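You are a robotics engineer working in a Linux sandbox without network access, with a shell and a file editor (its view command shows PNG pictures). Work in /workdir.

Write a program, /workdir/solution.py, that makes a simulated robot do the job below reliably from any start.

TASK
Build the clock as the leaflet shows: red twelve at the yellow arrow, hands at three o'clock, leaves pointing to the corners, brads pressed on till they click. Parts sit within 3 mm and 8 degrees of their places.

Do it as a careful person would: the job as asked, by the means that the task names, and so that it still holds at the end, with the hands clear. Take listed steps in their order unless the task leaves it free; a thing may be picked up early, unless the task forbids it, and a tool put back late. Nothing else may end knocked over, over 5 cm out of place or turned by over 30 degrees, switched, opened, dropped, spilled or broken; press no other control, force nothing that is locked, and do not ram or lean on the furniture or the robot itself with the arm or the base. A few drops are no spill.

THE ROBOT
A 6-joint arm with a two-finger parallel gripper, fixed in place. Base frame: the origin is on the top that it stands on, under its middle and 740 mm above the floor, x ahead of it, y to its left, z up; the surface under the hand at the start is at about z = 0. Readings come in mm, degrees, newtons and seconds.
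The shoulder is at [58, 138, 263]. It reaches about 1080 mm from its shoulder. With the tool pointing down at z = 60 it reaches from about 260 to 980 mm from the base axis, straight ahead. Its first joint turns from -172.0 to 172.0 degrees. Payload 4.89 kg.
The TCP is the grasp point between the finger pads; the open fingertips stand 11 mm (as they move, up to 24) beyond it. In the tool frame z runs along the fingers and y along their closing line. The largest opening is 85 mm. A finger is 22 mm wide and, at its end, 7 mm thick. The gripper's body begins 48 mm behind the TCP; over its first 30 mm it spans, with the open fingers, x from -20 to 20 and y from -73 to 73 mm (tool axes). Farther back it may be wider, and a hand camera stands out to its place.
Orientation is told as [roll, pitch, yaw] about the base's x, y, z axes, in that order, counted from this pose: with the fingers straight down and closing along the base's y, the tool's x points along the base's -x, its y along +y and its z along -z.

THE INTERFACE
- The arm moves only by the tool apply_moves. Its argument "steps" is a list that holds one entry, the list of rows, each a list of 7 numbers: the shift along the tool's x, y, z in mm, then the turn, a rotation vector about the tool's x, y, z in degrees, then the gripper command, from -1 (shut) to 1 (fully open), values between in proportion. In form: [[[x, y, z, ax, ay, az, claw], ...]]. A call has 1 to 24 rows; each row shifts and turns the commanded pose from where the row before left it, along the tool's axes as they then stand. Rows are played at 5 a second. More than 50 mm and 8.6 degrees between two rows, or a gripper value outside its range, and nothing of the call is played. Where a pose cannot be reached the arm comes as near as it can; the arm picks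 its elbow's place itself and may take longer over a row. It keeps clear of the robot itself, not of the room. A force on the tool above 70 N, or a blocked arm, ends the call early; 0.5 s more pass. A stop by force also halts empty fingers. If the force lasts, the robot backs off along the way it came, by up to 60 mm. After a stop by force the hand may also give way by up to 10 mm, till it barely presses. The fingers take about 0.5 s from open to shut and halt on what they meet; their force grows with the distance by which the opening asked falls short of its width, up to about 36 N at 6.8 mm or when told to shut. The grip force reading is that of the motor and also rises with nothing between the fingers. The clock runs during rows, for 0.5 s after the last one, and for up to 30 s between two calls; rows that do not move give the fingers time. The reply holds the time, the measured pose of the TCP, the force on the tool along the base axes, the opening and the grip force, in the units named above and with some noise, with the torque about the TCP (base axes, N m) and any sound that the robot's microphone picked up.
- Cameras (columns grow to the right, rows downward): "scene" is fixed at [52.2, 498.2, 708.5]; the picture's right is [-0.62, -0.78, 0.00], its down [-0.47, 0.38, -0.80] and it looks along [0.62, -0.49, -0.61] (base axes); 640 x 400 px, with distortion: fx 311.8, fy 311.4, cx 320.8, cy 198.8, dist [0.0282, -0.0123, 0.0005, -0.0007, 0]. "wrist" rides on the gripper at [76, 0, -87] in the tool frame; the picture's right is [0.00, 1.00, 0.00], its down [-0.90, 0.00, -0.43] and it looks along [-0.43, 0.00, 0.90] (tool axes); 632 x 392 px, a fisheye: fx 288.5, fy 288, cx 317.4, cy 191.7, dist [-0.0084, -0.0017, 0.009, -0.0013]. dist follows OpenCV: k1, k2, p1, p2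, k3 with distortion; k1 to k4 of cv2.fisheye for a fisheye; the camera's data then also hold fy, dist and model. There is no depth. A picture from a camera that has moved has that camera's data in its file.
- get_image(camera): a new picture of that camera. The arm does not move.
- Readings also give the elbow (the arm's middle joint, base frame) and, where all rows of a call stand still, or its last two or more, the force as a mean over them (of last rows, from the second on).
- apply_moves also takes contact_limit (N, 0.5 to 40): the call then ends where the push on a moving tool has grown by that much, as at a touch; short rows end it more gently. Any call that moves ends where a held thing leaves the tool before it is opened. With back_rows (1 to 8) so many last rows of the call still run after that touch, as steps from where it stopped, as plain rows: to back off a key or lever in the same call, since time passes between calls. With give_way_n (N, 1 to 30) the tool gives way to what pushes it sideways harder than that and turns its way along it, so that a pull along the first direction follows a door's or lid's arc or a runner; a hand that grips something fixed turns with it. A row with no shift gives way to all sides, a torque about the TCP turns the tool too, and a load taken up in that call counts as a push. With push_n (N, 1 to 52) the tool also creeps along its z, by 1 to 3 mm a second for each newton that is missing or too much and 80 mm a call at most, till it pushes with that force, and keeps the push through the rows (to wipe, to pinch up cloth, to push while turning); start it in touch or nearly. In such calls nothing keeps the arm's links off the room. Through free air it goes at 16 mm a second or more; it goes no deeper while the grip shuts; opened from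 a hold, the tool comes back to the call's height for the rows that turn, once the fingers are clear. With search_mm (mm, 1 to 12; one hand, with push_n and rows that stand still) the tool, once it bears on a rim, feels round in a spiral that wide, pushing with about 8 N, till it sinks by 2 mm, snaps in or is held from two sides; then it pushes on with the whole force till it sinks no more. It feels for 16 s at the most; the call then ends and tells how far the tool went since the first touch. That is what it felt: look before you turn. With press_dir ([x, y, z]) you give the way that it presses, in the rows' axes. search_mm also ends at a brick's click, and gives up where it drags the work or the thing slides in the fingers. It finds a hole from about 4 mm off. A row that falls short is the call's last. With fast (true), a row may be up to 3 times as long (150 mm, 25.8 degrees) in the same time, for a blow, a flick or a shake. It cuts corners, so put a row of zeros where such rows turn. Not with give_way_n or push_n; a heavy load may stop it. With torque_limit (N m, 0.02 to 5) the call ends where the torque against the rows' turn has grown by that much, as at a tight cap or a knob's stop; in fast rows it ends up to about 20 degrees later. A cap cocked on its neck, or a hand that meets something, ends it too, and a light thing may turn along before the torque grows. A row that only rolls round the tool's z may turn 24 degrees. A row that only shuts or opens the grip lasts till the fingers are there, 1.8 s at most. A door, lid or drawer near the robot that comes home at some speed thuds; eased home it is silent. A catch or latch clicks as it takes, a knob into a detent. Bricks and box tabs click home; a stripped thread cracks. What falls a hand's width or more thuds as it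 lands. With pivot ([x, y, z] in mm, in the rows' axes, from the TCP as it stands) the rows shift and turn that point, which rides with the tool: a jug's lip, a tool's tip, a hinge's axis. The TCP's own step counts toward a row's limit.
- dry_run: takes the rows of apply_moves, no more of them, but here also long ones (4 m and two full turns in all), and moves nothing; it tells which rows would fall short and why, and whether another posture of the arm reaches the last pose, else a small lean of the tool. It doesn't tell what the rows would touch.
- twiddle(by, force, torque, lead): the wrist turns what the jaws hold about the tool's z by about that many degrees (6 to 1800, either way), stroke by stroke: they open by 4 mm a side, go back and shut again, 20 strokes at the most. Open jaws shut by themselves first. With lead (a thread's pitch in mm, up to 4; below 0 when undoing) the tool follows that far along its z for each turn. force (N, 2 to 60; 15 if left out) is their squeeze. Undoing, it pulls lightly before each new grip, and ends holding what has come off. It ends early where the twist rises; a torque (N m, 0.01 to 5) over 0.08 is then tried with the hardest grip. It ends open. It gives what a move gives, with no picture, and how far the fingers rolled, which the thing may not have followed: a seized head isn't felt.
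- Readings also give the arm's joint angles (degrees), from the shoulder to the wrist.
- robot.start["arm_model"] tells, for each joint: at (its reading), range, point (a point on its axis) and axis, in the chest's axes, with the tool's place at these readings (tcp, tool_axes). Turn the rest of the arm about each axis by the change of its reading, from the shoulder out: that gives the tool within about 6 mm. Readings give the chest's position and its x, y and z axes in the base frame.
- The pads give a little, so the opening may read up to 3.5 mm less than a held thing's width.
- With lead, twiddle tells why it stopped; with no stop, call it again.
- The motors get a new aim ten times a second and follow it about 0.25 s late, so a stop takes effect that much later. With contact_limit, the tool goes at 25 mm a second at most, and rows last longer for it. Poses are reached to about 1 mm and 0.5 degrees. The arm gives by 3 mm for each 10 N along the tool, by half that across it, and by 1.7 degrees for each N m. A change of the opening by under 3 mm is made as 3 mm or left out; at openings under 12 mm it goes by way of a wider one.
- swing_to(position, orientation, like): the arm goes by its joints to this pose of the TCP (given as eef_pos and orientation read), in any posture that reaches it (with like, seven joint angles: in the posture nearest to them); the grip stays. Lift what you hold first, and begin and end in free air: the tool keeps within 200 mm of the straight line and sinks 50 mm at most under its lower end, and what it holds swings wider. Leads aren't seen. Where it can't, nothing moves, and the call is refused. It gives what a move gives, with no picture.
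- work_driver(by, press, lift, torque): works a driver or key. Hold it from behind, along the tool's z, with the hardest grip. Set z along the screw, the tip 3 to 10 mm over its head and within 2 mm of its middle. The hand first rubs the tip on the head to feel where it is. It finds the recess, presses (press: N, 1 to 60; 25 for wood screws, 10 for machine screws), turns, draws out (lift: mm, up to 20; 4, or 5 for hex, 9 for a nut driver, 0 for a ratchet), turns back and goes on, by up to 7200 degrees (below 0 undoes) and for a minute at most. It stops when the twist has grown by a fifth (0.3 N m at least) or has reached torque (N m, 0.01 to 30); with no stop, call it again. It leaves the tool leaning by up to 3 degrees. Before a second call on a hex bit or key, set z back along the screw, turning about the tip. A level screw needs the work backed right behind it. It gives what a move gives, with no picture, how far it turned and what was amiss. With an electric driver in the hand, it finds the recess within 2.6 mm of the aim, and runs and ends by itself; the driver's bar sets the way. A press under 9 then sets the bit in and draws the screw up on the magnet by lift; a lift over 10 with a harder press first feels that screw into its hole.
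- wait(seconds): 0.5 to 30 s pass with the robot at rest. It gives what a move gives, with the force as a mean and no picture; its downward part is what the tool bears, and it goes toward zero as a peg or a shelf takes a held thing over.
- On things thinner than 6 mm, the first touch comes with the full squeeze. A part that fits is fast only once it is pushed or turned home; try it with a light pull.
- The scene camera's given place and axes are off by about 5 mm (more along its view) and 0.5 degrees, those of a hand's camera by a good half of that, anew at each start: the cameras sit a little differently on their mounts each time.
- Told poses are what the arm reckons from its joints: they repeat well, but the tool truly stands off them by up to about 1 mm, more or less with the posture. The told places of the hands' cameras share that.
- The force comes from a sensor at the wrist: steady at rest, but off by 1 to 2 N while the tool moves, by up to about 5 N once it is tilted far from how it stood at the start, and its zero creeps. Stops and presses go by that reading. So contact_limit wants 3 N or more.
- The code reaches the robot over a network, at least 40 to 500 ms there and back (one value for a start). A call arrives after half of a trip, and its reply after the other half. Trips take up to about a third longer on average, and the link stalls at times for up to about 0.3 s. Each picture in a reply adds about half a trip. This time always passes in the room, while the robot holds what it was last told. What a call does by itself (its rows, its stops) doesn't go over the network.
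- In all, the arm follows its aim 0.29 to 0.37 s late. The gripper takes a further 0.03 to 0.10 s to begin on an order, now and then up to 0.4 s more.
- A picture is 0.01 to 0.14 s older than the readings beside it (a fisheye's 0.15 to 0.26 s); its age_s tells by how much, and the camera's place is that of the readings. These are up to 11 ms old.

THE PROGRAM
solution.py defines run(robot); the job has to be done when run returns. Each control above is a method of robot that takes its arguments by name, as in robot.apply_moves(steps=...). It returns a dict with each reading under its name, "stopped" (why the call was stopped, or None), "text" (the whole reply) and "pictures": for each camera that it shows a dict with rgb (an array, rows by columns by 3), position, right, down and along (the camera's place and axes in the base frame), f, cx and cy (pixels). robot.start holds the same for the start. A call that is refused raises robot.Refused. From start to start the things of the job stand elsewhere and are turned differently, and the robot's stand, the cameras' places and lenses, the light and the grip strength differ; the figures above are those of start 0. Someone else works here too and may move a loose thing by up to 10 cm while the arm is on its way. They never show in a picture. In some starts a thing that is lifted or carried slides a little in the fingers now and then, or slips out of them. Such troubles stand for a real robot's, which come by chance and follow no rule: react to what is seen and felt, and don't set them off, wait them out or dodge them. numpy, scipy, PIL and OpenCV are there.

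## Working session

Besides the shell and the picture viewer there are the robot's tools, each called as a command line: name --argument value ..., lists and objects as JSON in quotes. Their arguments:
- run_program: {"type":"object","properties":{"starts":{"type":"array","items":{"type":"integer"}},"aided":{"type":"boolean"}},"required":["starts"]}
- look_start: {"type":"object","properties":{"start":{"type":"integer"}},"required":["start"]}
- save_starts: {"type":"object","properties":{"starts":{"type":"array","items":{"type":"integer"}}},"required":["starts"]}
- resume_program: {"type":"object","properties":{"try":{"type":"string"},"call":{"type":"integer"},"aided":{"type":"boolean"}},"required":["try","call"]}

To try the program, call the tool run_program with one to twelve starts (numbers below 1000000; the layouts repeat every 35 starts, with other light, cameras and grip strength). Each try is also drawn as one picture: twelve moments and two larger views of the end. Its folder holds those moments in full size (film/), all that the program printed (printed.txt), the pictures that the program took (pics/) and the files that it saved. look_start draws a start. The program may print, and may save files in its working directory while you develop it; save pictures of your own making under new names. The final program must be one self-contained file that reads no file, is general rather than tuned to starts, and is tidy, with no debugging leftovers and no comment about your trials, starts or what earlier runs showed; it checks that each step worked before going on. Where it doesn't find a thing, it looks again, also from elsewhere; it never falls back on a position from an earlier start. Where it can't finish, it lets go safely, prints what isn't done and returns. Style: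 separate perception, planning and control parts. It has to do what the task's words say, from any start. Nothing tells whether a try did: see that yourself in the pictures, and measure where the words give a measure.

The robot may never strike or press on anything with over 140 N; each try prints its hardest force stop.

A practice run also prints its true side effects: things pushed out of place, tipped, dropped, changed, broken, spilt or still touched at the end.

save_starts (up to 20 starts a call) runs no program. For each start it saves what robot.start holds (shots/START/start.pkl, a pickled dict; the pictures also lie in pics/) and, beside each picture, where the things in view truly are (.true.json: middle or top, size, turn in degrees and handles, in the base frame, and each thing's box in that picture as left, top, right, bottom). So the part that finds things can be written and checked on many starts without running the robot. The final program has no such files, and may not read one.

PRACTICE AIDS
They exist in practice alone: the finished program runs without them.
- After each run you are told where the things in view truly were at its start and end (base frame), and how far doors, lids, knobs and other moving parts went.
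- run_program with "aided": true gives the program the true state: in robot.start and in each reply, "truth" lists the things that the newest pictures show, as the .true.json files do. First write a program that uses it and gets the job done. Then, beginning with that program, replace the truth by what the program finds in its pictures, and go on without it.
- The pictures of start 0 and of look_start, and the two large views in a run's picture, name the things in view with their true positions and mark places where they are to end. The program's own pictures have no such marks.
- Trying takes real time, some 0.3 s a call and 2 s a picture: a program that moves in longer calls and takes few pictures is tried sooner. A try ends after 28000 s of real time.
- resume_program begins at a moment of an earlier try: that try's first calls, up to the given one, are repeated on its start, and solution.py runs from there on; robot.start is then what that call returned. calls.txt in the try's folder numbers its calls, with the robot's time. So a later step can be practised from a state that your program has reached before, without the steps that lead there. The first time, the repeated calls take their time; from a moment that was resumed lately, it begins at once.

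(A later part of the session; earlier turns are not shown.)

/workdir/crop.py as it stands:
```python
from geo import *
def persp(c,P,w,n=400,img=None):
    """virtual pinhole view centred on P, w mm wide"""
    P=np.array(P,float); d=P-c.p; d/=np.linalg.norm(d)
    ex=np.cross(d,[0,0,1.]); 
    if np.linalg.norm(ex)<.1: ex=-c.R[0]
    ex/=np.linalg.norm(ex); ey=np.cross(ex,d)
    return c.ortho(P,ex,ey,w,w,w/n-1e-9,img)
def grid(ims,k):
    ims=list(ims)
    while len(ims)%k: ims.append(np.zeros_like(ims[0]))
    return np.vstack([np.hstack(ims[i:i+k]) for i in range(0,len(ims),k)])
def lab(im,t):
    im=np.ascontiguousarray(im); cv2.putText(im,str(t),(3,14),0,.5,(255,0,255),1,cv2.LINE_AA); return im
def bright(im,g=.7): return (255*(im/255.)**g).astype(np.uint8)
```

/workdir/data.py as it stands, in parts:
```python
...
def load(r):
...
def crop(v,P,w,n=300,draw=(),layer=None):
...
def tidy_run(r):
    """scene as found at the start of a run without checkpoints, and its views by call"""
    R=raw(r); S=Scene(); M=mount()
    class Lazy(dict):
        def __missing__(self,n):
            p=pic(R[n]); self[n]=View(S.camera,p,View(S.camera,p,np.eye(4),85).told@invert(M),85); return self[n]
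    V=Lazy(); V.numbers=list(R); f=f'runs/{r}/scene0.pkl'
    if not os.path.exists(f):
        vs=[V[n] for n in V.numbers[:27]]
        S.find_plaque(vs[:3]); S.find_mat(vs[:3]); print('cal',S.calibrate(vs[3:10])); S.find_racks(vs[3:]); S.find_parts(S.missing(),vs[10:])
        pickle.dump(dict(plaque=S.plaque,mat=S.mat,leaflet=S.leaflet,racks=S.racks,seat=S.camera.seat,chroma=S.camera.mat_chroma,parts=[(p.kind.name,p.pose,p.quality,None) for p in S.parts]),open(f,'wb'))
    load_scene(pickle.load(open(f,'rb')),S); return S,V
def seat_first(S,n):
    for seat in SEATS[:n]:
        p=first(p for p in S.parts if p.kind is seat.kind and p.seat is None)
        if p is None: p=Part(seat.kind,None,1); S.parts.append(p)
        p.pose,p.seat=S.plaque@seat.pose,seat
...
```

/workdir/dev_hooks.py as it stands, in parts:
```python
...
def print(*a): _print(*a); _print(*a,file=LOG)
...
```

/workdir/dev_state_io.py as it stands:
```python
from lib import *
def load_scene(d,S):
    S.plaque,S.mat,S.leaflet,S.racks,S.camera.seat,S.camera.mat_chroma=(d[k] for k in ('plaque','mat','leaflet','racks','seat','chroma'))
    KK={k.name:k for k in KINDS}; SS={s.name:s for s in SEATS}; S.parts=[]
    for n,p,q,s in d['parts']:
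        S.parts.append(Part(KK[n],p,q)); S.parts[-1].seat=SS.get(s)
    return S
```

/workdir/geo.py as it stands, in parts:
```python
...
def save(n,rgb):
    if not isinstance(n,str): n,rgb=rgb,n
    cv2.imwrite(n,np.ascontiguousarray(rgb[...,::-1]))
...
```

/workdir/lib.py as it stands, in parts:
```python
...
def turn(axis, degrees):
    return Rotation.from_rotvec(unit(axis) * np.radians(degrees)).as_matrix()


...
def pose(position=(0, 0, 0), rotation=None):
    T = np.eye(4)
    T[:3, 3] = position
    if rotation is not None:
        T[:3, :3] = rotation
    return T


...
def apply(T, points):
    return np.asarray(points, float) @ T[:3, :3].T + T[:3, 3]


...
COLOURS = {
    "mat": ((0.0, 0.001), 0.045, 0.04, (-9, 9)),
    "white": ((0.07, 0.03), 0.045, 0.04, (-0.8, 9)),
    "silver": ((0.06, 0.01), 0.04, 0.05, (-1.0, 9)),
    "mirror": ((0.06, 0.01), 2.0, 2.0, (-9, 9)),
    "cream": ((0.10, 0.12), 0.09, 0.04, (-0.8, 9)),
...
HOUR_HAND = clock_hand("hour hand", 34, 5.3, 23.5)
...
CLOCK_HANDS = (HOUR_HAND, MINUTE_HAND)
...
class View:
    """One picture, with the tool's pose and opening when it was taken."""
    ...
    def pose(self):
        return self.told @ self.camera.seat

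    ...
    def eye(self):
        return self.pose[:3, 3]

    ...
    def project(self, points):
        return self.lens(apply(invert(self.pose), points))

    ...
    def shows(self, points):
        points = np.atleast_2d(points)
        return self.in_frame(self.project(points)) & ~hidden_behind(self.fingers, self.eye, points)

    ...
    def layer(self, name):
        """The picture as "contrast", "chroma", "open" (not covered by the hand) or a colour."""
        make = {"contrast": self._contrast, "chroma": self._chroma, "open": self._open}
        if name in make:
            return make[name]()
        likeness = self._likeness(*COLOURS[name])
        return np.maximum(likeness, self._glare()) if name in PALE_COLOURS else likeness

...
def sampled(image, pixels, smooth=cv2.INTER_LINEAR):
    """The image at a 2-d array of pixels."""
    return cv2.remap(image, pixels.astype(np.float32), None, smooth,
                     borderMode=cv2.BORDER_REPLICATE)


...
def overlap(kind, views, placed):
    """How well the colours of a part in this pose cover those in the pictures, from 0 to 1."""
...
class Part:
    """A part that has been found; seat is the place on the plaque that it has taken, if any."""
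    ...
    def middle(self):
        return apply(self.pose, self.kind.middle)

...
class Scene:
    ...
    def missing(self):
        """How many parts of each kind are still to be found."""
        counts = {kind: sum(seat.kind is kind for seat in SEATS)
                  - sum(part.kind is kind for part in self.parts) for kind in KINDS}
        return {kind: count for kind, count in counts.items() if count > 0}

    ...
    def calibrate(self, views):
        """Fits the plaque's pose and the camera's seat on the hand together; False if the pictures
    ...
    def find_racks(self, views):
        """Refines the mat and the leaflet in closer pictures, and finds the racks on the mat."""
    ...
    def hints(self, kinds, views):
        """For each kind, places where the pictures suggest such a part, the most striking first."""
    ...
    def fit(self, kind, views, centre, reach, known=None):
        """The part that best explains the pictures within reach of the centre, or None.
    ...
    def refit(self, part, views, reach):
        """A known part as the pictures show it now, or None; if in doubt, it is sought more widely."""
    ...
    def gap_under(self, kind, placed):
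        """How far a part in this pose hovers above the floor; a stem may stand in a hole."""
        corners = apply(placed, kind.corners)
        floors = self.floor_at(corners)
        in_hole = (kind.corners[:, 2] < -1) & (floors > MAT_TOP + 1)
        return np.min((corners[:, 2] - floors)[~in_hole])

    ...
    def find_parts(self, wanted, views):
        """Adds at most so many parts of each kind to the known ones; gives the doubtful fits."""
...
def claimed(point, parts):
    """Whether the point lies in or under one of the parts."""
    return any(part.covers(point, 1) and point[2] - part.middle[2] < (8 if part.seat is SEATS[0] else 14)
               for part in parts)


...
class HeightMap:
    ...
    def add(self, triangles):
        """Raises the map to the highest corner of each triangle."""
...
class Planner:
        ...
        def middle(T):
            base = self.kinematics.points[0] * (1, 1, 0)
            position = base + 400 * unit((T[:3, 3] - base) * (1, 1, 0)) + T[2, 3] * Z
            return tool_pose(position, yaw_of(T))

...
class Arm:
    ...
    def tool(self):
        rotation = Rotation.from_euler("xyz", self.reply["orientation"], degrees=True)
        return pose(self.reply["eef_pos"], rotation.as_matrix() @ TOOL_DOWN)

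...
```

```bash
cd /workdir && python3 - <<'EOF'
s=open('data.py').read()
s=s.replace("""print('cal',S.calibrate(vs[3:10])); S.find_racks(vs[3:]); S.find_parts(S.missing(),vs[10:])""","""k=3+sum(np.linalg.norm((v.eye-S.plaque[:3,3])[:2])<200 for v in vs[3:10]); vs=vs[:k+17]; print('cal',S.calibrate(vs[3:k])); S.find_racks(vs[3:]); S.find_parts(S.missing(),vs[k:])""")
open('data.py','w').write(s)
EOF
rm runs/060_start212/scene0.pkl; cat > t_e.py <<'EOF'
import lib; lib.note=lambda *a:None
from data import *
S,V=tidy_run('060_start212'); seat_first(S,7)
S.parts=[p for p in S.parts if p.kind is not HOUR_HAND]
T=np.array([470,147,41.])
ims=[]
for ns in ([291,294],[297,309],[309,312],[291,294,297]):
    vs=[V[n] for n in ns]
    for h in S.hints([HOUR_HAND],vs)[HOUR_HAND][:20]:
        t=time.time(); f=S.fit(HOUR_HAND,vs,h,11)
        if f: print(ns,h.round(),claimed(h,S.parts),f.middle.round(1),round(f.tilt),round(f.quality,2),round(overlap(HOUR_HAND,vs,f.pose),2),claimed(f.middle,S.parts),round(time.time()-t,1))
        if f and np.linalg.norm(h-(488,138,37))<12: ims+=[lab(crop(v,T,90,300,[(HOUR_HAND,f.pose)]),round(f.quality,2)) for v in vs[:2]]
save('v/a.png',grid(ims,4))
EOF
OMP_NUM_THREADS=1 python3 t_e.py
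```

```text
cal True
[291, 294] [502. 101.  37.] True [495.6 101.4  44.6] 90 0.33 0.2 True 1.8
[291, 294] [307.  54.  17.] False [303.4  58.4  25.3] 0 0.44 0.37 False 1.4
[291, 294] [503. 132.  37.] True [498.6 134.5  41.7] 173 0.19 0.23 True 1.8
[291, 294] [570. 211.  17.] False [559.7 200.1  11.4] 0 0.08 0.0 False 0.6
[291, 294] [547. 118.  37.] False [544.3 120.5  33.7] 0 0.42 0.22 False 2.3
[291, 294] [487. 142.  37.] True [481.2 141.4  45.4] 18 0.65 0.33 True 2.0
[291, 294] [464. 150.  37.] True [469.1 137.7  42.3] 16 0.37 0.23 True 1.6
[291, 294] [464. 173.  37.] True [458.  163.5  27.9] 0 0.32 0.16 True 1.7
[291, 294] [523. 125.  37.] True [515.4 126.   47.2] 32 0.21 0.11 True 2.2
[291, 294] [555.  56.  37.] False [547.4  52.1  29.8] 0 0.45 0.13 True 2.1
[291, 294] [527.  83.  37.] True [517.   71.7  18.4] 59 0.19 0.15 False 2.0
[291, 294] [522. 144.  37.] False [521.9 143.3  34.4] 123 0.5 0.26 False 2.0
[291, 294] [508.  39.  37.] False [504.   32.4  42. ] 0 0.53 0.3 False 2.0
[291, 294] [510.  51.  37.] False [520.6  61.8  31.8] 156 0.53 0.39 False 2.0
[291, 294] [454. 161.  37.] True [446.7 162.6  38.2] 164 0.29 0.2 True 1.7
[291, 294] [572.  92.  37.] True [574.7  90.   34.8] 125 0.63 0.32 True 1.8
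[291, 294] [503.  80.  37.] False [498.9  68.5  48.5] 58 0.62 0.24 False 1.6
[291, 294] [468. 115.  37.] False [477.5 109.7  32.1] 0 0.36 0.22 True 1.5
[291, 294] [537.  71.  37.] True [544.4  63.2  48.8] 47 0.26 0.13 False 2.1
[291, 294] [523.  59.  37.] True [519.9  62.4  32.6] 159 0.52 0.39 False 2.0
[297, 309] [609. 265.  17.] True [615.8 269.4  10.9] 171 1.16 0.68 True 1.2
[297, 309] [499. 102.  37.] True [495.6 101.9  44.1] 115 0.34 0.21 True 1.8
[297, 309] [630. 289.  17.] True [632.7 291.   13.1] 0 0.8 0.47 True 1.2
[297, 309] [488. 114.  37.] True [480.4 107.9  30.6] 6 0.39 0.23 True 2.0
[297, 309] [518. 120.  37.] True [513.9 125.7  49.5] 64 0.17 0.2 True 1.8
[297, 309] [500. 131.  37.] True [495.8 132.7  47. ] 18 0.18 0.1 True 1.7
[297, 309] [518. 105.  37.] True [512.5 108.2  49.6] 133 0.23 0.13 True 1.7
[297, 309] [557.  54.  37.] False [559.6  48.8  29.7] 38 0.61 0.36 False 1.8
[297, 309] [529.  83.  37.] True [540.5  71.9  27.9] 0 0.24 0.11 True 1.8
[297, 309] [483. 142.  37.] True [481.1 141.3  45.3] 21 0.84 0.42 True 1.8
[297, 309] [547. 100.  37.] True [552.5  98.   26.5] 173 0.19 0.14 True 1.6
[297, 309] [539.  72.  37.] True [540.5  71.9  28. ] 0 0.25 0.11 True 1.8
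[297, 309] [466. 149.  37.] True [463.2 139.4  37.5] 0 0.3 0.2 True 1.2
[297, 309] [617.  90.  17.] False [609.3 100.5  12.2] 0 0.09 0.0 False 0.7
[297, 309] [477. 209.  17.] False [475.6 208.8  22.5] 88 0.48 0.18 False 1.2
[297, 309] [514. 171.  17.] False [513.5 173.3  24. ] 67 0.48 0.3 False 1.4
[297, 309] [630. 167.  17.] False [618.5 156.3  10. ] 0 0.08 0.0 False 0.7
[297, 309] [526. 159.  17.] False [516.3 168.3  28. ] 62 0.47 0.31 False 1.4
[297, 309] [501. 186.  17.] False [502.2 184.   24.4] 70 0.5 0.31 False 1.2
[297, 309] [519. 146.  37.] False [513.7 143.6  35. ] 0 0.42 0.2 True 1.7
[309, 312] [609. 265.  17.] True [614.4 267.7  13. ] 38 1.23 0.73 True 0.7
[309, 312] [487. 120.  37.] True [485.5 116.7  42.4] 87 0.27 0.28 True 1.9
[309, 312] [630. 289.  17.] True [631.2 289.3  11.3] 154 0.73 0.45 True 0.6
[309, 312] [518. 120.  37.] True [513.5 125.6  49.9] 122 0.27 0.24 True 1.9
[309, 312] [555.  73.  37.] True [543.3  72.9  51.4] 53 0.35 0.19 False 1.6
[309, 312] [498. 104.  37.] True [481.6 107.1  30.2] 0 0.36 0.17 True 1.8
[309, 312] [534.  94.  37.] True [534.1  78.5  28.2] 0 0.26 0.11 True 1.9
[309, 312] [531.  80.  37.] True [534.1  78.5  28.2] 0 0.26 0.11 True 1.7
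[309, 312] [540.  70.  37.] True [536.1  75.7  30.2] 0 0.3 0.15 True 2.2
[309, 312] [548.  97.  37.] True [542.8  97.1  52.3] 133 0.26 0.12 False 1.8
[309, 312] [480. 148.  37.] True [481.1 141.2  45.2] 21 0.82 0.4 True 1.9
[309, 312] [477. 209.  17.] False [476.6 208.6   6.8] 87 0.56 0.23 False 0.6
[309, 312] [514. 171.  17.] False [515.3 171.4  32.6] 0 0.33 0.19 False 1.4
[309, 312] [526. 159.  17.] False [529.6 157.   31.6] 0 0.3 0.17 False 1.6
[309, 312] [499. 129.  37.] True [488.1 118.4  39.6] 85 0.23 0.29 True 2.1
[309, 312] [501. 186.  17.] False [488.7 195.9  23.1] 85 0.43 0.21 False 1.4
[309, 312] [519. 146.  37.] False [528.4 154.8  29. ] 77 0.29 0.18 False 1.7
[309, 312] [496. 152.  37.] False [481.1 141.2  45.2] 21 0.83 0.4 True 1.9
[291, 294, 297] [502. 101.  37.] True [497.5 102.8  44.2] 49 0.3 0.31 True 2.6
[291, 294, 297] [307.  54.  17.] False [303.4  58.4  25.3] 0 0.44 0.27 False 1.4
[291, 294, 297] [500. 131.  37.] True [483.4 140.7  40.3] 0 0.53 0.36 False 2.5
[291, 294, 297] [488. 117.  37.] True [477.8 109.5  31.8] 0 0.39 0.2 True 2.5
[291, 294, 297] [520. 125.  37.] True [515.1 124.2  42. ] 12 0.26 0.18 True 2.7
[291, 294, 297] [518. 105.  37.] True [511.  101.6  30.6] 151 0.51 0.27 True 1.9
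[291, 294, 297] [557.  54.  37.] False [565.8  44.3  22.7] 46 0.54 0.25 False 2.9
[291, 294, 297] [529.  83.  37.] True [536.1  69.4  38.2] 127 0.2 0.08 True 2.9
[291, 294, 297] [483. 142.  37.] True [481.2 141.3  45.5] 20 0.69 0.36 True 2.4
[291, 294, 297] [547. 100.  37.] True [548.2  97.3  30.5] 15 0.29 0.13 True 2.6
[291, 294, 297] [570. 211.  17.] False [558.5 203.   10.2] 0 0.08 0.0 False 1.1
[291, 294, 297] [539.  72.  37.] True [532.5  82.7  28.6] 0 0.28 0.09 True 2.9
[291, 294, 297] [466. 149.  37.] True [481.2 141.3  45.4] 20 0.69 0.36 True 1.9
[291, 294, 297] [547. 118.  37.] False [546.3 127.8  21.6] 110 0.34 0.21 False 3.0
[291, 294, 297] [617.  90.  17.] False [601.2  74.8  16.3] 77 0.33 0.11 False 1.6
[291, 294, 297] [464. 173.  37.] True [455.9 175.2  26.6] 0 0.26 0.16 True 2.4
[291, 294, 297] [532.  97.  37.] True [543.2  98.6  35.4] 0 0.3 0.12 True 3.0
[291, 294, 297] [522. 144.  37.] False [526.3 143.8  28.9] 113 0.37 0.25 False 3.6
[291, 294, 297] [501.  81.  37.] False [505.2  69.7  39.7] 0 0.58 0.33 False 2.2
[291, 294, 297] [508.  39.  37.] False [506.5  31.   40.7] 0 0.54 0.31 False 3.0
```

View /workdir/v/a.png

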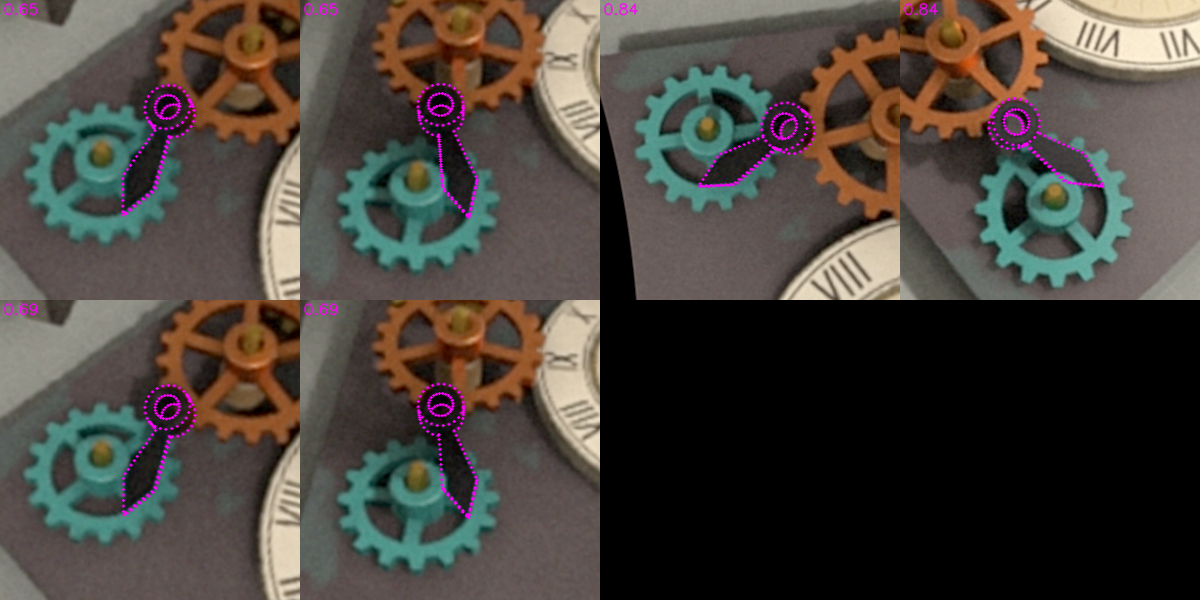

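```bash
cd /workdir && cat > t_f.py <<'EOF'
import pickle,glob,numpy as np,collections
Q=collections.defaultdict(set)
for f in glob.glob('runs/05[4-9]*/ck.pkl'):
    C,_=pickle.load(open(f,'rb'))
    for c in C.values():
        for n,p,q,s in c['parts']: Q[n].add((round(q,3),f[5:17]))
for n,v in Q.items():
    v=sorted(v); q=np.array([a for a,_ in v]); print(n,len(q),np.percentile(q,[0,5,25,50,100]).round(2),[x for x in v if x[0]<.86][:6])
EOF
python3 t_f.py
cat > t_e.py <<'EOF'
import lib; lib.note=lambda *a:None
from data import *
ims=[]
for r in ('060_start212','060_start214','060_start217','060_start218','060_start219','060_start223'):
    S,V=tidy_run(r)
    hs=[p for p in S.parts if p.kind in CLOCK_HANDS]
    L=[];P=[]
    for n in V.numbers[3:27]:
        v=V[n]
        for h in hs:
            pts=apply(h.pose,[(0,y,2.2) for y in range(14,28,2)]+[(5.3*np.cos(a),5.3*np.sin(a),8.7) for a in range(6)])
            if v.shows(pts).all() and np.linalg.norm(v.eye-h.middle)<290: L.append(np.median(sampled(v.layer('chroma'),v.project(pts)[None])[0],0)-(*S.camera.mat_chroma,0))
        pts=apply(S.plaque,[(x,y,0) for x in range(-120,121,10) for y in (-85,-55,50)])
        ok=v.shows(pts)
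        if ok.sum()>20 and np.linalg.norm(v.eye-S.plaque[:3,3])<300: P.append(np.median(sampled(v.layer('chroma'),v.project(pts[ok])[None])[0],0)-(*S.camera.mat_chroma,0))
    print(r,'hand',np.percentile(L,[0,50,100],axis=0).T.round(2).tolist(),'\n   plaque',np.percentile(P,[0,50,100],axis=0).T.round(2).tolist())
EOF
OMP_NUM_THREADS=1 python3 t_e.py
```

```text
orange gear 32 [0.82 0.84 0.88 0.92 1.02] [(np.float64(0.821), '057_start124'), (np.float64(0.831), '054_start106'), (np.float64(0.849), '054_start105')]
gold gear 27 [0.89 0.9  0.93 0.96 1.02] []
teal gear 27 [1.03 1.03 1.05 1.07 1.13] []
blue flower 29 [1.05 1.12 1.35 1.38 1.42] []
red flower 61 [0.9  1.03 1.3  1.41 1.54] []
leaf sprig 96 [0.87 0.98 1.22 1.37 1.54] []
hour hand 26 [0.91 0.93 1.04 1.07 1.2 ] []
bobbin 91 [0.9  1.05 1.27 1.46 1.66] []
brad 134 [0.6  0.98 1.03 1.09 1.29] [(np.float64(0.601), '057_start124'), (np.float64(0.751), '057_start124')]
dial ring 29 [0.86 0.86 1.18 1.33 1.46] [(np.float64(0.856), '057_start115'), (np.float64(0.856), '058_start115'), (np.float64(0.856), '059_start115'), (np.float64(0.858), '055_start115')]
white gear 32 [0.81 0.81 0.94 1.03 1.17] [(np.float64(0.814), '057_start115'), (np.float64(0.814), '058_start115'), (np.float64(0.814), '059_start115')]
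minute hand 29 [0.77 0.77 1.18 1.25 1.53] [(np.float64(0.774), '057_start115'), (np.float64(0.774), '058_start115'), (np.float64(0.774), '059_start115')]
yellow flower 31 [0.92 1.01 1.18 1.3  1.37] []
060_start212 hand [[0.04, 0.04, 0.06], [-0.07, -0.01, 0.0], [-1.89, -1.82, -0.71]] 
   plaque [[0.12, 0.14, 0.17], [-0.05, -0.05, -0.03], [-0.79, -0.3, -0.06]]
cal True
060_start214 hand [[0.02, 0.04, 0.06], [-0.07, -0.04, -0.02], [-1.97, -1.74, -0.71]] 
   plaque [[0.12, 0.14, 0.17], [-0.05, -0.05, -0.04], [-0.76, -0.29, -0.05]]
cal True
060_start217 hand [[0.01, 0.04, 0.05], [-0.08, -0.06, -0.04], [-1.92, -1.83, -1.51]] 
   plaque [[0.12, 0.14, 0.16], [-0.05, -0.05, -0.04], [-0.79, -0.25, -0.02]]
cal True
060_start218 hand [[0.03, 0.05, 0.08], [-0.07, -0.05, -0.01], [-1.98, -1.68, -0.99]] 
   plaque [[0.12, 0.14, 0.16], [-0.06, -0.06, -0.04], [-0.55, -0.35, -0.16]]
060_start219 hand [[-0.17, -0.02, 0.03], [-0.06, -0.03, -0.01], [-2.0, -1.78, -1.41]] 
   plaque [[0.12, 0.14, 0.16], [-0.06, -0.06, -0.02], [-0.82, -0.3, -0.14]]
cal True
060_start223 hand [[0.02, 0.04, 0.04], [-0.08, -0.03, -0.01], [-2.01, -1.73, -0.71]] 
   plaque [[0.12, 0.14, 0.16], [-0.06, -0.05, -0.03], [-0.76, -0.3, -0.09]]
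```

```bash
cd /workdir && cat > t_e.py <<'EOF'
import lib; lib.note=lambda *a:None
from data import *
S,V=tidy_run('060_start212'); seat_first(S,7)
S.parts=[p for p in S.parts if p.kind is not HOUR_HAND]
T=np.array([481,141,45.])
ims=[]
for th in (-0.8,-1.1,-1.3,-1.5):
    COLOURS['black']=((0.06, 0.06), 0.35, 0.2, (-9, th)); View.layer.cache_clear()
    for ns in ([291,294],[297,309],[309,312],[n for n in V.numbers if 295<n<348]):
        vs=[V[n] for n in ns]
        H=S.hints([HOUR_HAND],vs)[HOUR_HAND]
        f=S.fit(HOUR_HAND,vs,T,11)
        print(th,ns[:3],len(H),[i for i,h in enumerate(H) if np.abs(h-T)[:2].max()<11],f.middle.round(),round(f.quality,2),round(overlap(HOUR_HAND,vs[:3],f.pose),2))
    ims+=[crop(V[n],T,160,300,layer=['black']) for n in (291,294,297,309)]
save('v/a.png',grid(ims,4))
EOF
OMP_NUM_THREADS=1 python3 t_e.py
```

```text
-0.8 [291, 294] 86 [5, 22] [481. 142.  46.] 0.65 0.33
-0.8 [297, 309] 86 [9] [481. 141.  45.] 0.84 0.42
-0.8 [309, 312] 65 [10] [481. 141.  45.] 0.83 0.4
-0.8 [297, 300, 303] 319 [46, 95] [481. 141.  46.] 0.77 0.41
-1.1 [291, 294] 65 [1] [481. 141.  46.] 0.74 0.42
-1.1 [297, 309] 76 [6] [481. 141.  45.] 0.7 0.35
-1.1 [309, 312] 58 [6, 22] [481. 141.  45.] 0.65 0.33
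-1.1 [297, 300, 303] 257 [28, 72] [481. 141.  46.] 0.67 0.48
-1.3 [291, 294] 57 [1] [481. 141.  46.] 0.78 0.45
-1.3 [297, 309] 71 [5] [481. 141.  45.] 0.56 0.28
-1.3 [309, 312] 55 [] [481. 141.  45.] 0.49 0.24
-1.3 [297, 300, 303] 235 [18, 30] [481. 141.  46.] 0.57 0.49
-1.5 [291, 294] 56 [1] [481. 141.  46.] 0.77 0.46
-1.5 [297, 309] 72 [5] [481. 141.  45.] 0.46 0.23
-1.5 [309, 312] 53 [6] [481. 141.  45.] 0.41 0.2
-1.5 [297, 300, 303] 229 [8, 15] [481. 141.  46.] 0.51 0.44
```

View /workdir/v/a.png

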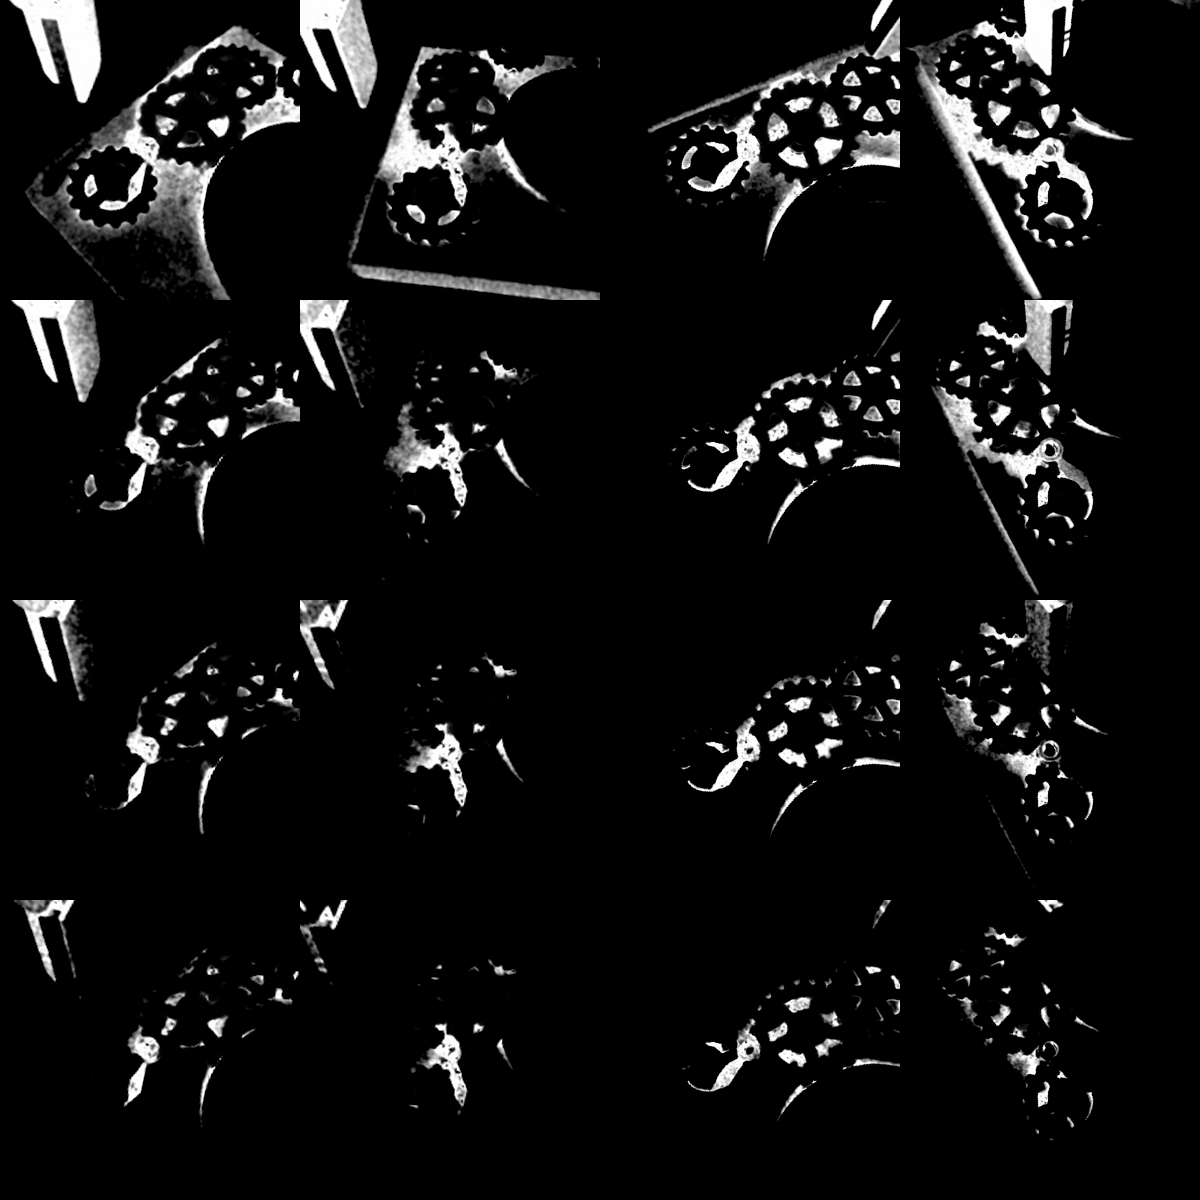

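```bash
cd /workdir && cat > t_e.py <<'EOF'
import lib; lib.note=lambda *a:None
from data import *
S,V=tidy_run('060_start212'); seat_first(S,7)
S.parts=[p for p in S.parts if p.kind is not HOUR_HAND]
def aim(a,b):
    r=[(v.eye,v.tool[:3,:3]@turn(Y,-28)@Z) for v in (a,b)]; A=sum(np.eye(3)-np.outer(d,d) for _,d in r); return np.linalg.solve(A,sum((np.eye(3)-np.outer(d,d))@e for e,d in r))
N=[n for n in V.numbers if 285<n<600]
print([(n,int(V[n].eye[2])) for n in N])
sv=[V[n] for n in N if 314<n<365]
D=S.find_parts({HOUR_HAND:1},sv); print([(d.middle.round(),round(d.quality,2)) for d in D], [(p.middle,p.quality) for p in S.parts if p.kind is HOUR_HAND])
ims=[]
for a,b in zip(N,N[1:]):
    if b-a==3 and max(V[a].eye[2],V[b].eye[2])<215:
        vs=[V[a],V[b]]; p=Part(HOUR_HAND,pose(aim(*vs)),0)
        if not 0<p.middle[2]<60: continue
        f=S.refit(p,vs,8)
        if f: print(a,b,p.middle.round(),f.middle.round(),round(f.tilt),round(f.quality,2),round(overlap(HOUR_HAND,vs,f.pose),2),S.gap_under(HOUR_HAND,f.pose)); ims+=[lab(crop(v,f.middle,90,250,[(HOUR_HAND,f.pose)]),(a,round(float(f.quality),2))) for v in vs[:2]]
save('v/a.png',grid(ims[:24],6))
EOF
OMP_NUM_THREADS=1 python3 t_e.py
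```

```text
[(291, 216), (294, 188), (297, 188), (300, 189), (303, 180), (306, 179), (309, 174), (312, 174), (315, 253), (318, 246), (321, 247), (324, 248), (327, 247), (330, 246), (333, 247), (336, 247), (339, 246), (342, 246), (345, 246), (348, 246), (351, 245), (354, 245), (357, 245), (360, 246), (363, 247), (366, 171), (369, 144), (378, 97), (383, 170), (387, 186), (390, 240), (393, 188), (396, 180), (399, 178), (407, 160), (416, 217), (419, 215), (422, 159), (426, 158), (429, 217), (432, 216), (435, 180), (438, 180), (441, 167), (445, 168), (448, 182), (452, 180), (455, 252), (458, 247), (461, 246), (464, 247), (467, 247), (470, 246), (473, 246), (476, 246), (479, 247), (482, 247), (485, 247), (488, 246), (491, 245), (494, 244), (497, 244), (500, 246), (503, 246), (506, 168), (509, 144), (512, 167), (515, 142), (518, 188), (521, 155), (524, 154), (527, 155), (530, 155), (533, 155), (542, 132), (555, 157), (558, 156), (573, 154), (577, 154), (580, 215), (584, 216), (587, 161), (590, 161), (598, 125)]
[(array([ 454., -174.,   31.]), np.float64(0.62)), (array([ 419., -215.,   32.]), np.float64(0.57))] [(array([ 475.39, -244.63,    7.36]), np.float64(0.9004145220930371))]
297 300 [498.  70.  44.] [499.  61.  60.] 71 0.56 0.22 -0.3807176422026295
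303 306 [506.  34.  35.] [507.  62.  44.] 19 0.56 0.38 0.7785212255229936
309 312 [522. 145.  29.] [477. 209.   7.] 87 0.56 0.23 -8.274964514882576
366 369 [ 484. -248.   27.] [ 463. -199.   31.] 102 0.6 0.24 0.6294279067390498
396 399 [ 433. -113.   32.] [474. -57.  22.] 84 0.7 0.41 0.6185128792705203
435 438 [528.  -4.  33.] [523.  -9.  39.] 78 0.42 0.16 -1.497915234123404
506 509 [ 479. -247.   28.] [ 414. -225.   17.] 62 0.5 0.32 0.9350948245466562
509 512 [ 476. -246.   25.] [ 453. -190.   28.] 26 0.48 0.34 2.1167638553738186
512 515 [ 474. -246.   22.] [ 468. -189.   19.] 120 0.39 0.16 2.5508877203528932
515 518 [ 459. -230.   31.] [ 460. -154.   24.] 0 0.56 0.47 -6.178260550683149
518 521 [ 461. -239.    7.] [ 463. -237.    6.] 118 0.75 0.14 -2.062847680433297
524 527 [417. -96.  11.] [ 432. -146.   29.] 0 0.19 0.06 -1.6461284377888887
530 533 [ 262. -230.   10.] [ 341. -223.   27.] 97 0.49 0.31 -19.93145141448224
555 558 [676. 182.  16.] [677. 198.  25.] 123 0.27 0.16 1.5803548509531566
587 590 [ 352. -288.   16.] [ 377. -262.   15.] 77 0.68 0.38 -4.286881426927932
```

View /workdir/v/a.png

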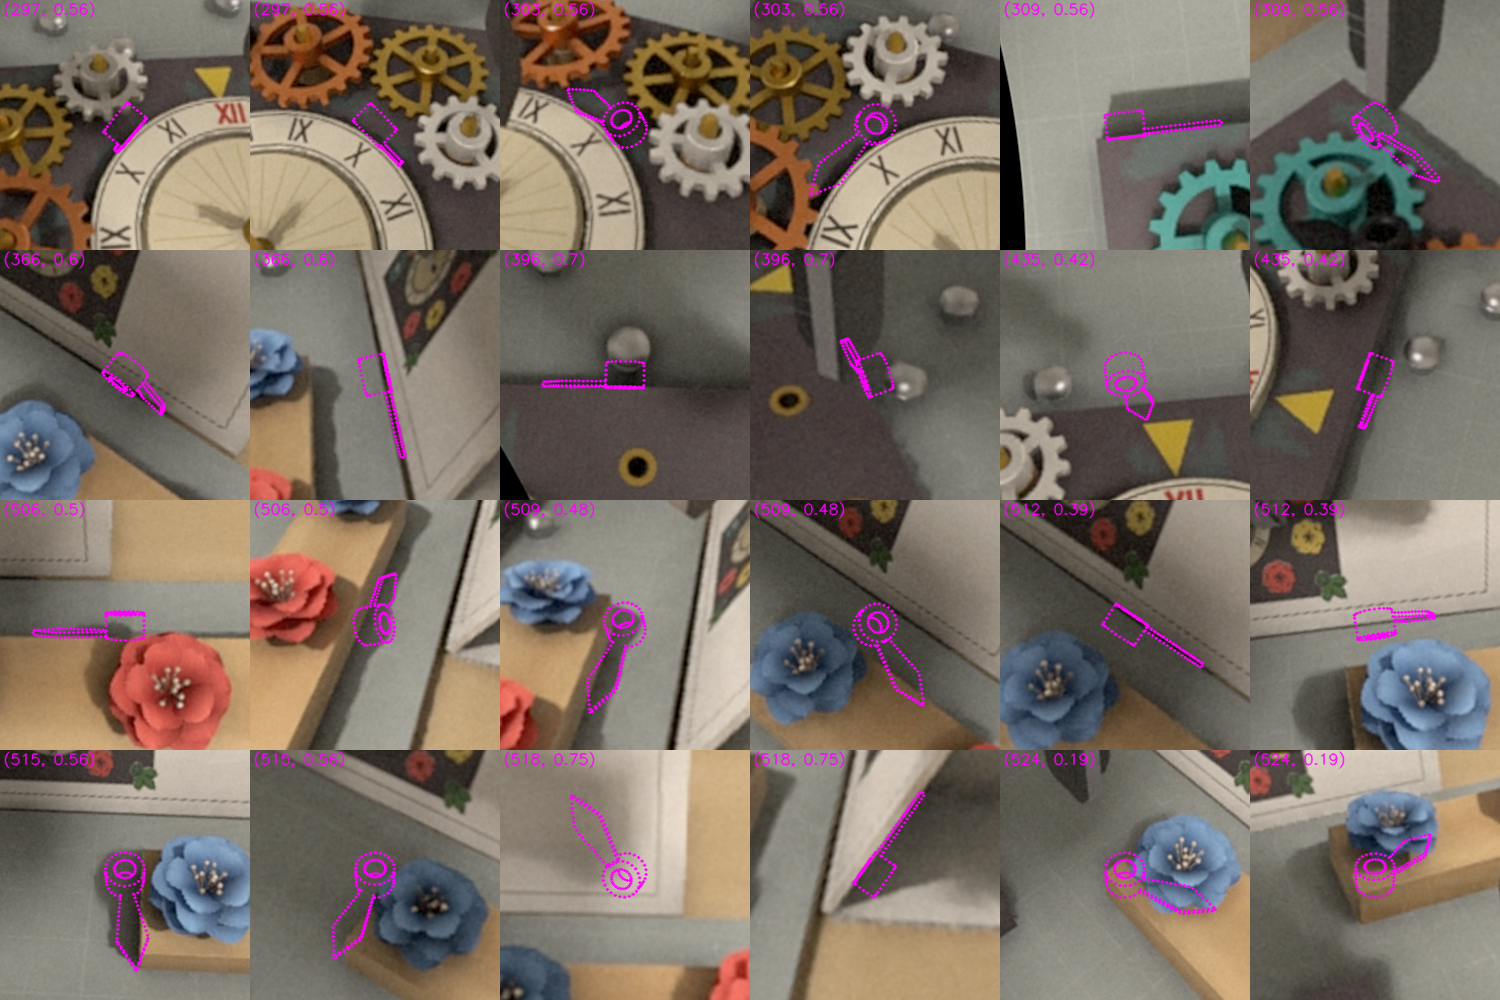

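```bash
cd /workdir && cp -r src src_v38 && cp lib.py lib_old.py && cat ed.py && cat src/a_geometry.py | sed -n 1,230p | grep -E "^def |^class |^[A-Z_]+ ?=|^import|^from" | tr '\n' ';'; sed -n '/^def hidden_behind/,/^$/p;/^def tool_pose/,/^$/p' src/a_geometry.py; ls runs/*/ck.pkl | tr '\n' ' ' | sed 's#runs/##g;s#/ck.pkl##g'
```

```text
def sub(f,a,b):
    f='src/'+f if not f.startswith(('src/','dev')) else f
    s=open(f).read(); assert s.count(a)==1,(f,s.count(a),a); open(f,'w').write(s.replace(a,b))
def between(f,a,b,new):
    f='src/'+f if not f.startswith(('src/','dev')) else f
    s=open(f).read(); i=s.index(a); j=s.index(b,i) if b else len(s); open(f,'w').write(s[:i]+new+s[j:])
import contextlib;import functools;import itertools;import cv2;import numpy as np;from scipy import ndimage, sparse;from scipy.spatial.transform import Rotation;TOOL_DOWN = np.diag([-1.0, 1.0, -1.0]);def first(options):;def batches(array, size):;def unit(v):;def turn(axis, degrees):;def turn_onto(a, b):;def angle(a, b):;def heading(v):;def wrap(degrees):;def pose(position=(0, 0, 0), rotation=None):;def spins(degrees):;def turns_about(point, degrees):;def invert(T):;def apply(T, points):;def shifted(T, offset):;def nudged(T, change):;def turn_between(A, B):;def blend(A, B, share):;def distance(A, B):;def sphere_directions(count):;def lathe(profile, sides=24, at=(0, 0, 0)):;def sheet(corners):;def prism(outline, bottom, top):;def box(low, high):;def box_points(low, high, spacing):;def hidden_behind(triangles, eye, points, slack=0.6):;class Shape:;def hidden_behind(triangles, eye, points, slack=0.6):
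    """Which points have one of the triangles between them and the eye."""
    a, b, c = (triangles[:, k] - eye for k in range(3))
    volume = np.einsum("ij,ij->i", a, np.cross(b, c))
    sides = np.stack([np.cross(b, c), np.cross(c, a), np.cross(a, b)])
    sides = (sides / np.where(np.abs(volume) < 1e-6, np.inf, volume)[:, None]).astype(np.float32)
    rays = (points - eye).astype(np.float32)
    hidden = []
    for batch in batches(rays, 100):
        u, v, w = (batch @ side.T for side in sides)
        beyond = 1 + slack / np.linalg.norm(batch, axis=1, keepdims=True)
        hidden.append(((u > 0) & (v > 0) & (w > 0) & (u + v + w > beyond)).any(axis=1))
    return np.concatenate(hidden)

012_start2 013_start2 014_start2 015_start2 016_start2 017_start2 020_start2 021_start2 022_start2 023_start2 024_start1 024_start10 024_start3 024_start5 026_start0 026_start1 026_start10 026_start5 027_start5 029_start5 030_start0 031_start0 031_start2 031_start4 031_start7 031_start8 031_start9 032_start7 033_start7 034_start7 035_start7 036_start7 037_start7 038_start7 039_start7 040_start11 040_start12 040_start13 040_start14 040_start15 040_start16 041_start11 042_start13 043_start13 045_start13 046_start15 046_start17 046_start18 046_start19 046_start20 046_start21 048_start22 048_start23 048_start24 048_start25 048_start26 049_start27 049_start29 049_start30 049_start31 049_start33 049_start34 050_start63 050_start67 050_start72 050_start74 050_start76 050_start85 050_start91 050_start99 051_start35 051_start36 051_start38 051_start40 051_start42 051_start43 052_start76 053_start76 054_start105 054_start106 054_start108 054_start110 054_start112 054_start113 054_start85 054_start99 055_start108 055_start110 055_start112 055_start114 055_start115 055_start116 055_start117 055_start118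 056_start116 057_start115 057_start119 057_start121 057_start122 057_start123 057_start124 057_start125 057_start151 058_start115 059_start115 
```

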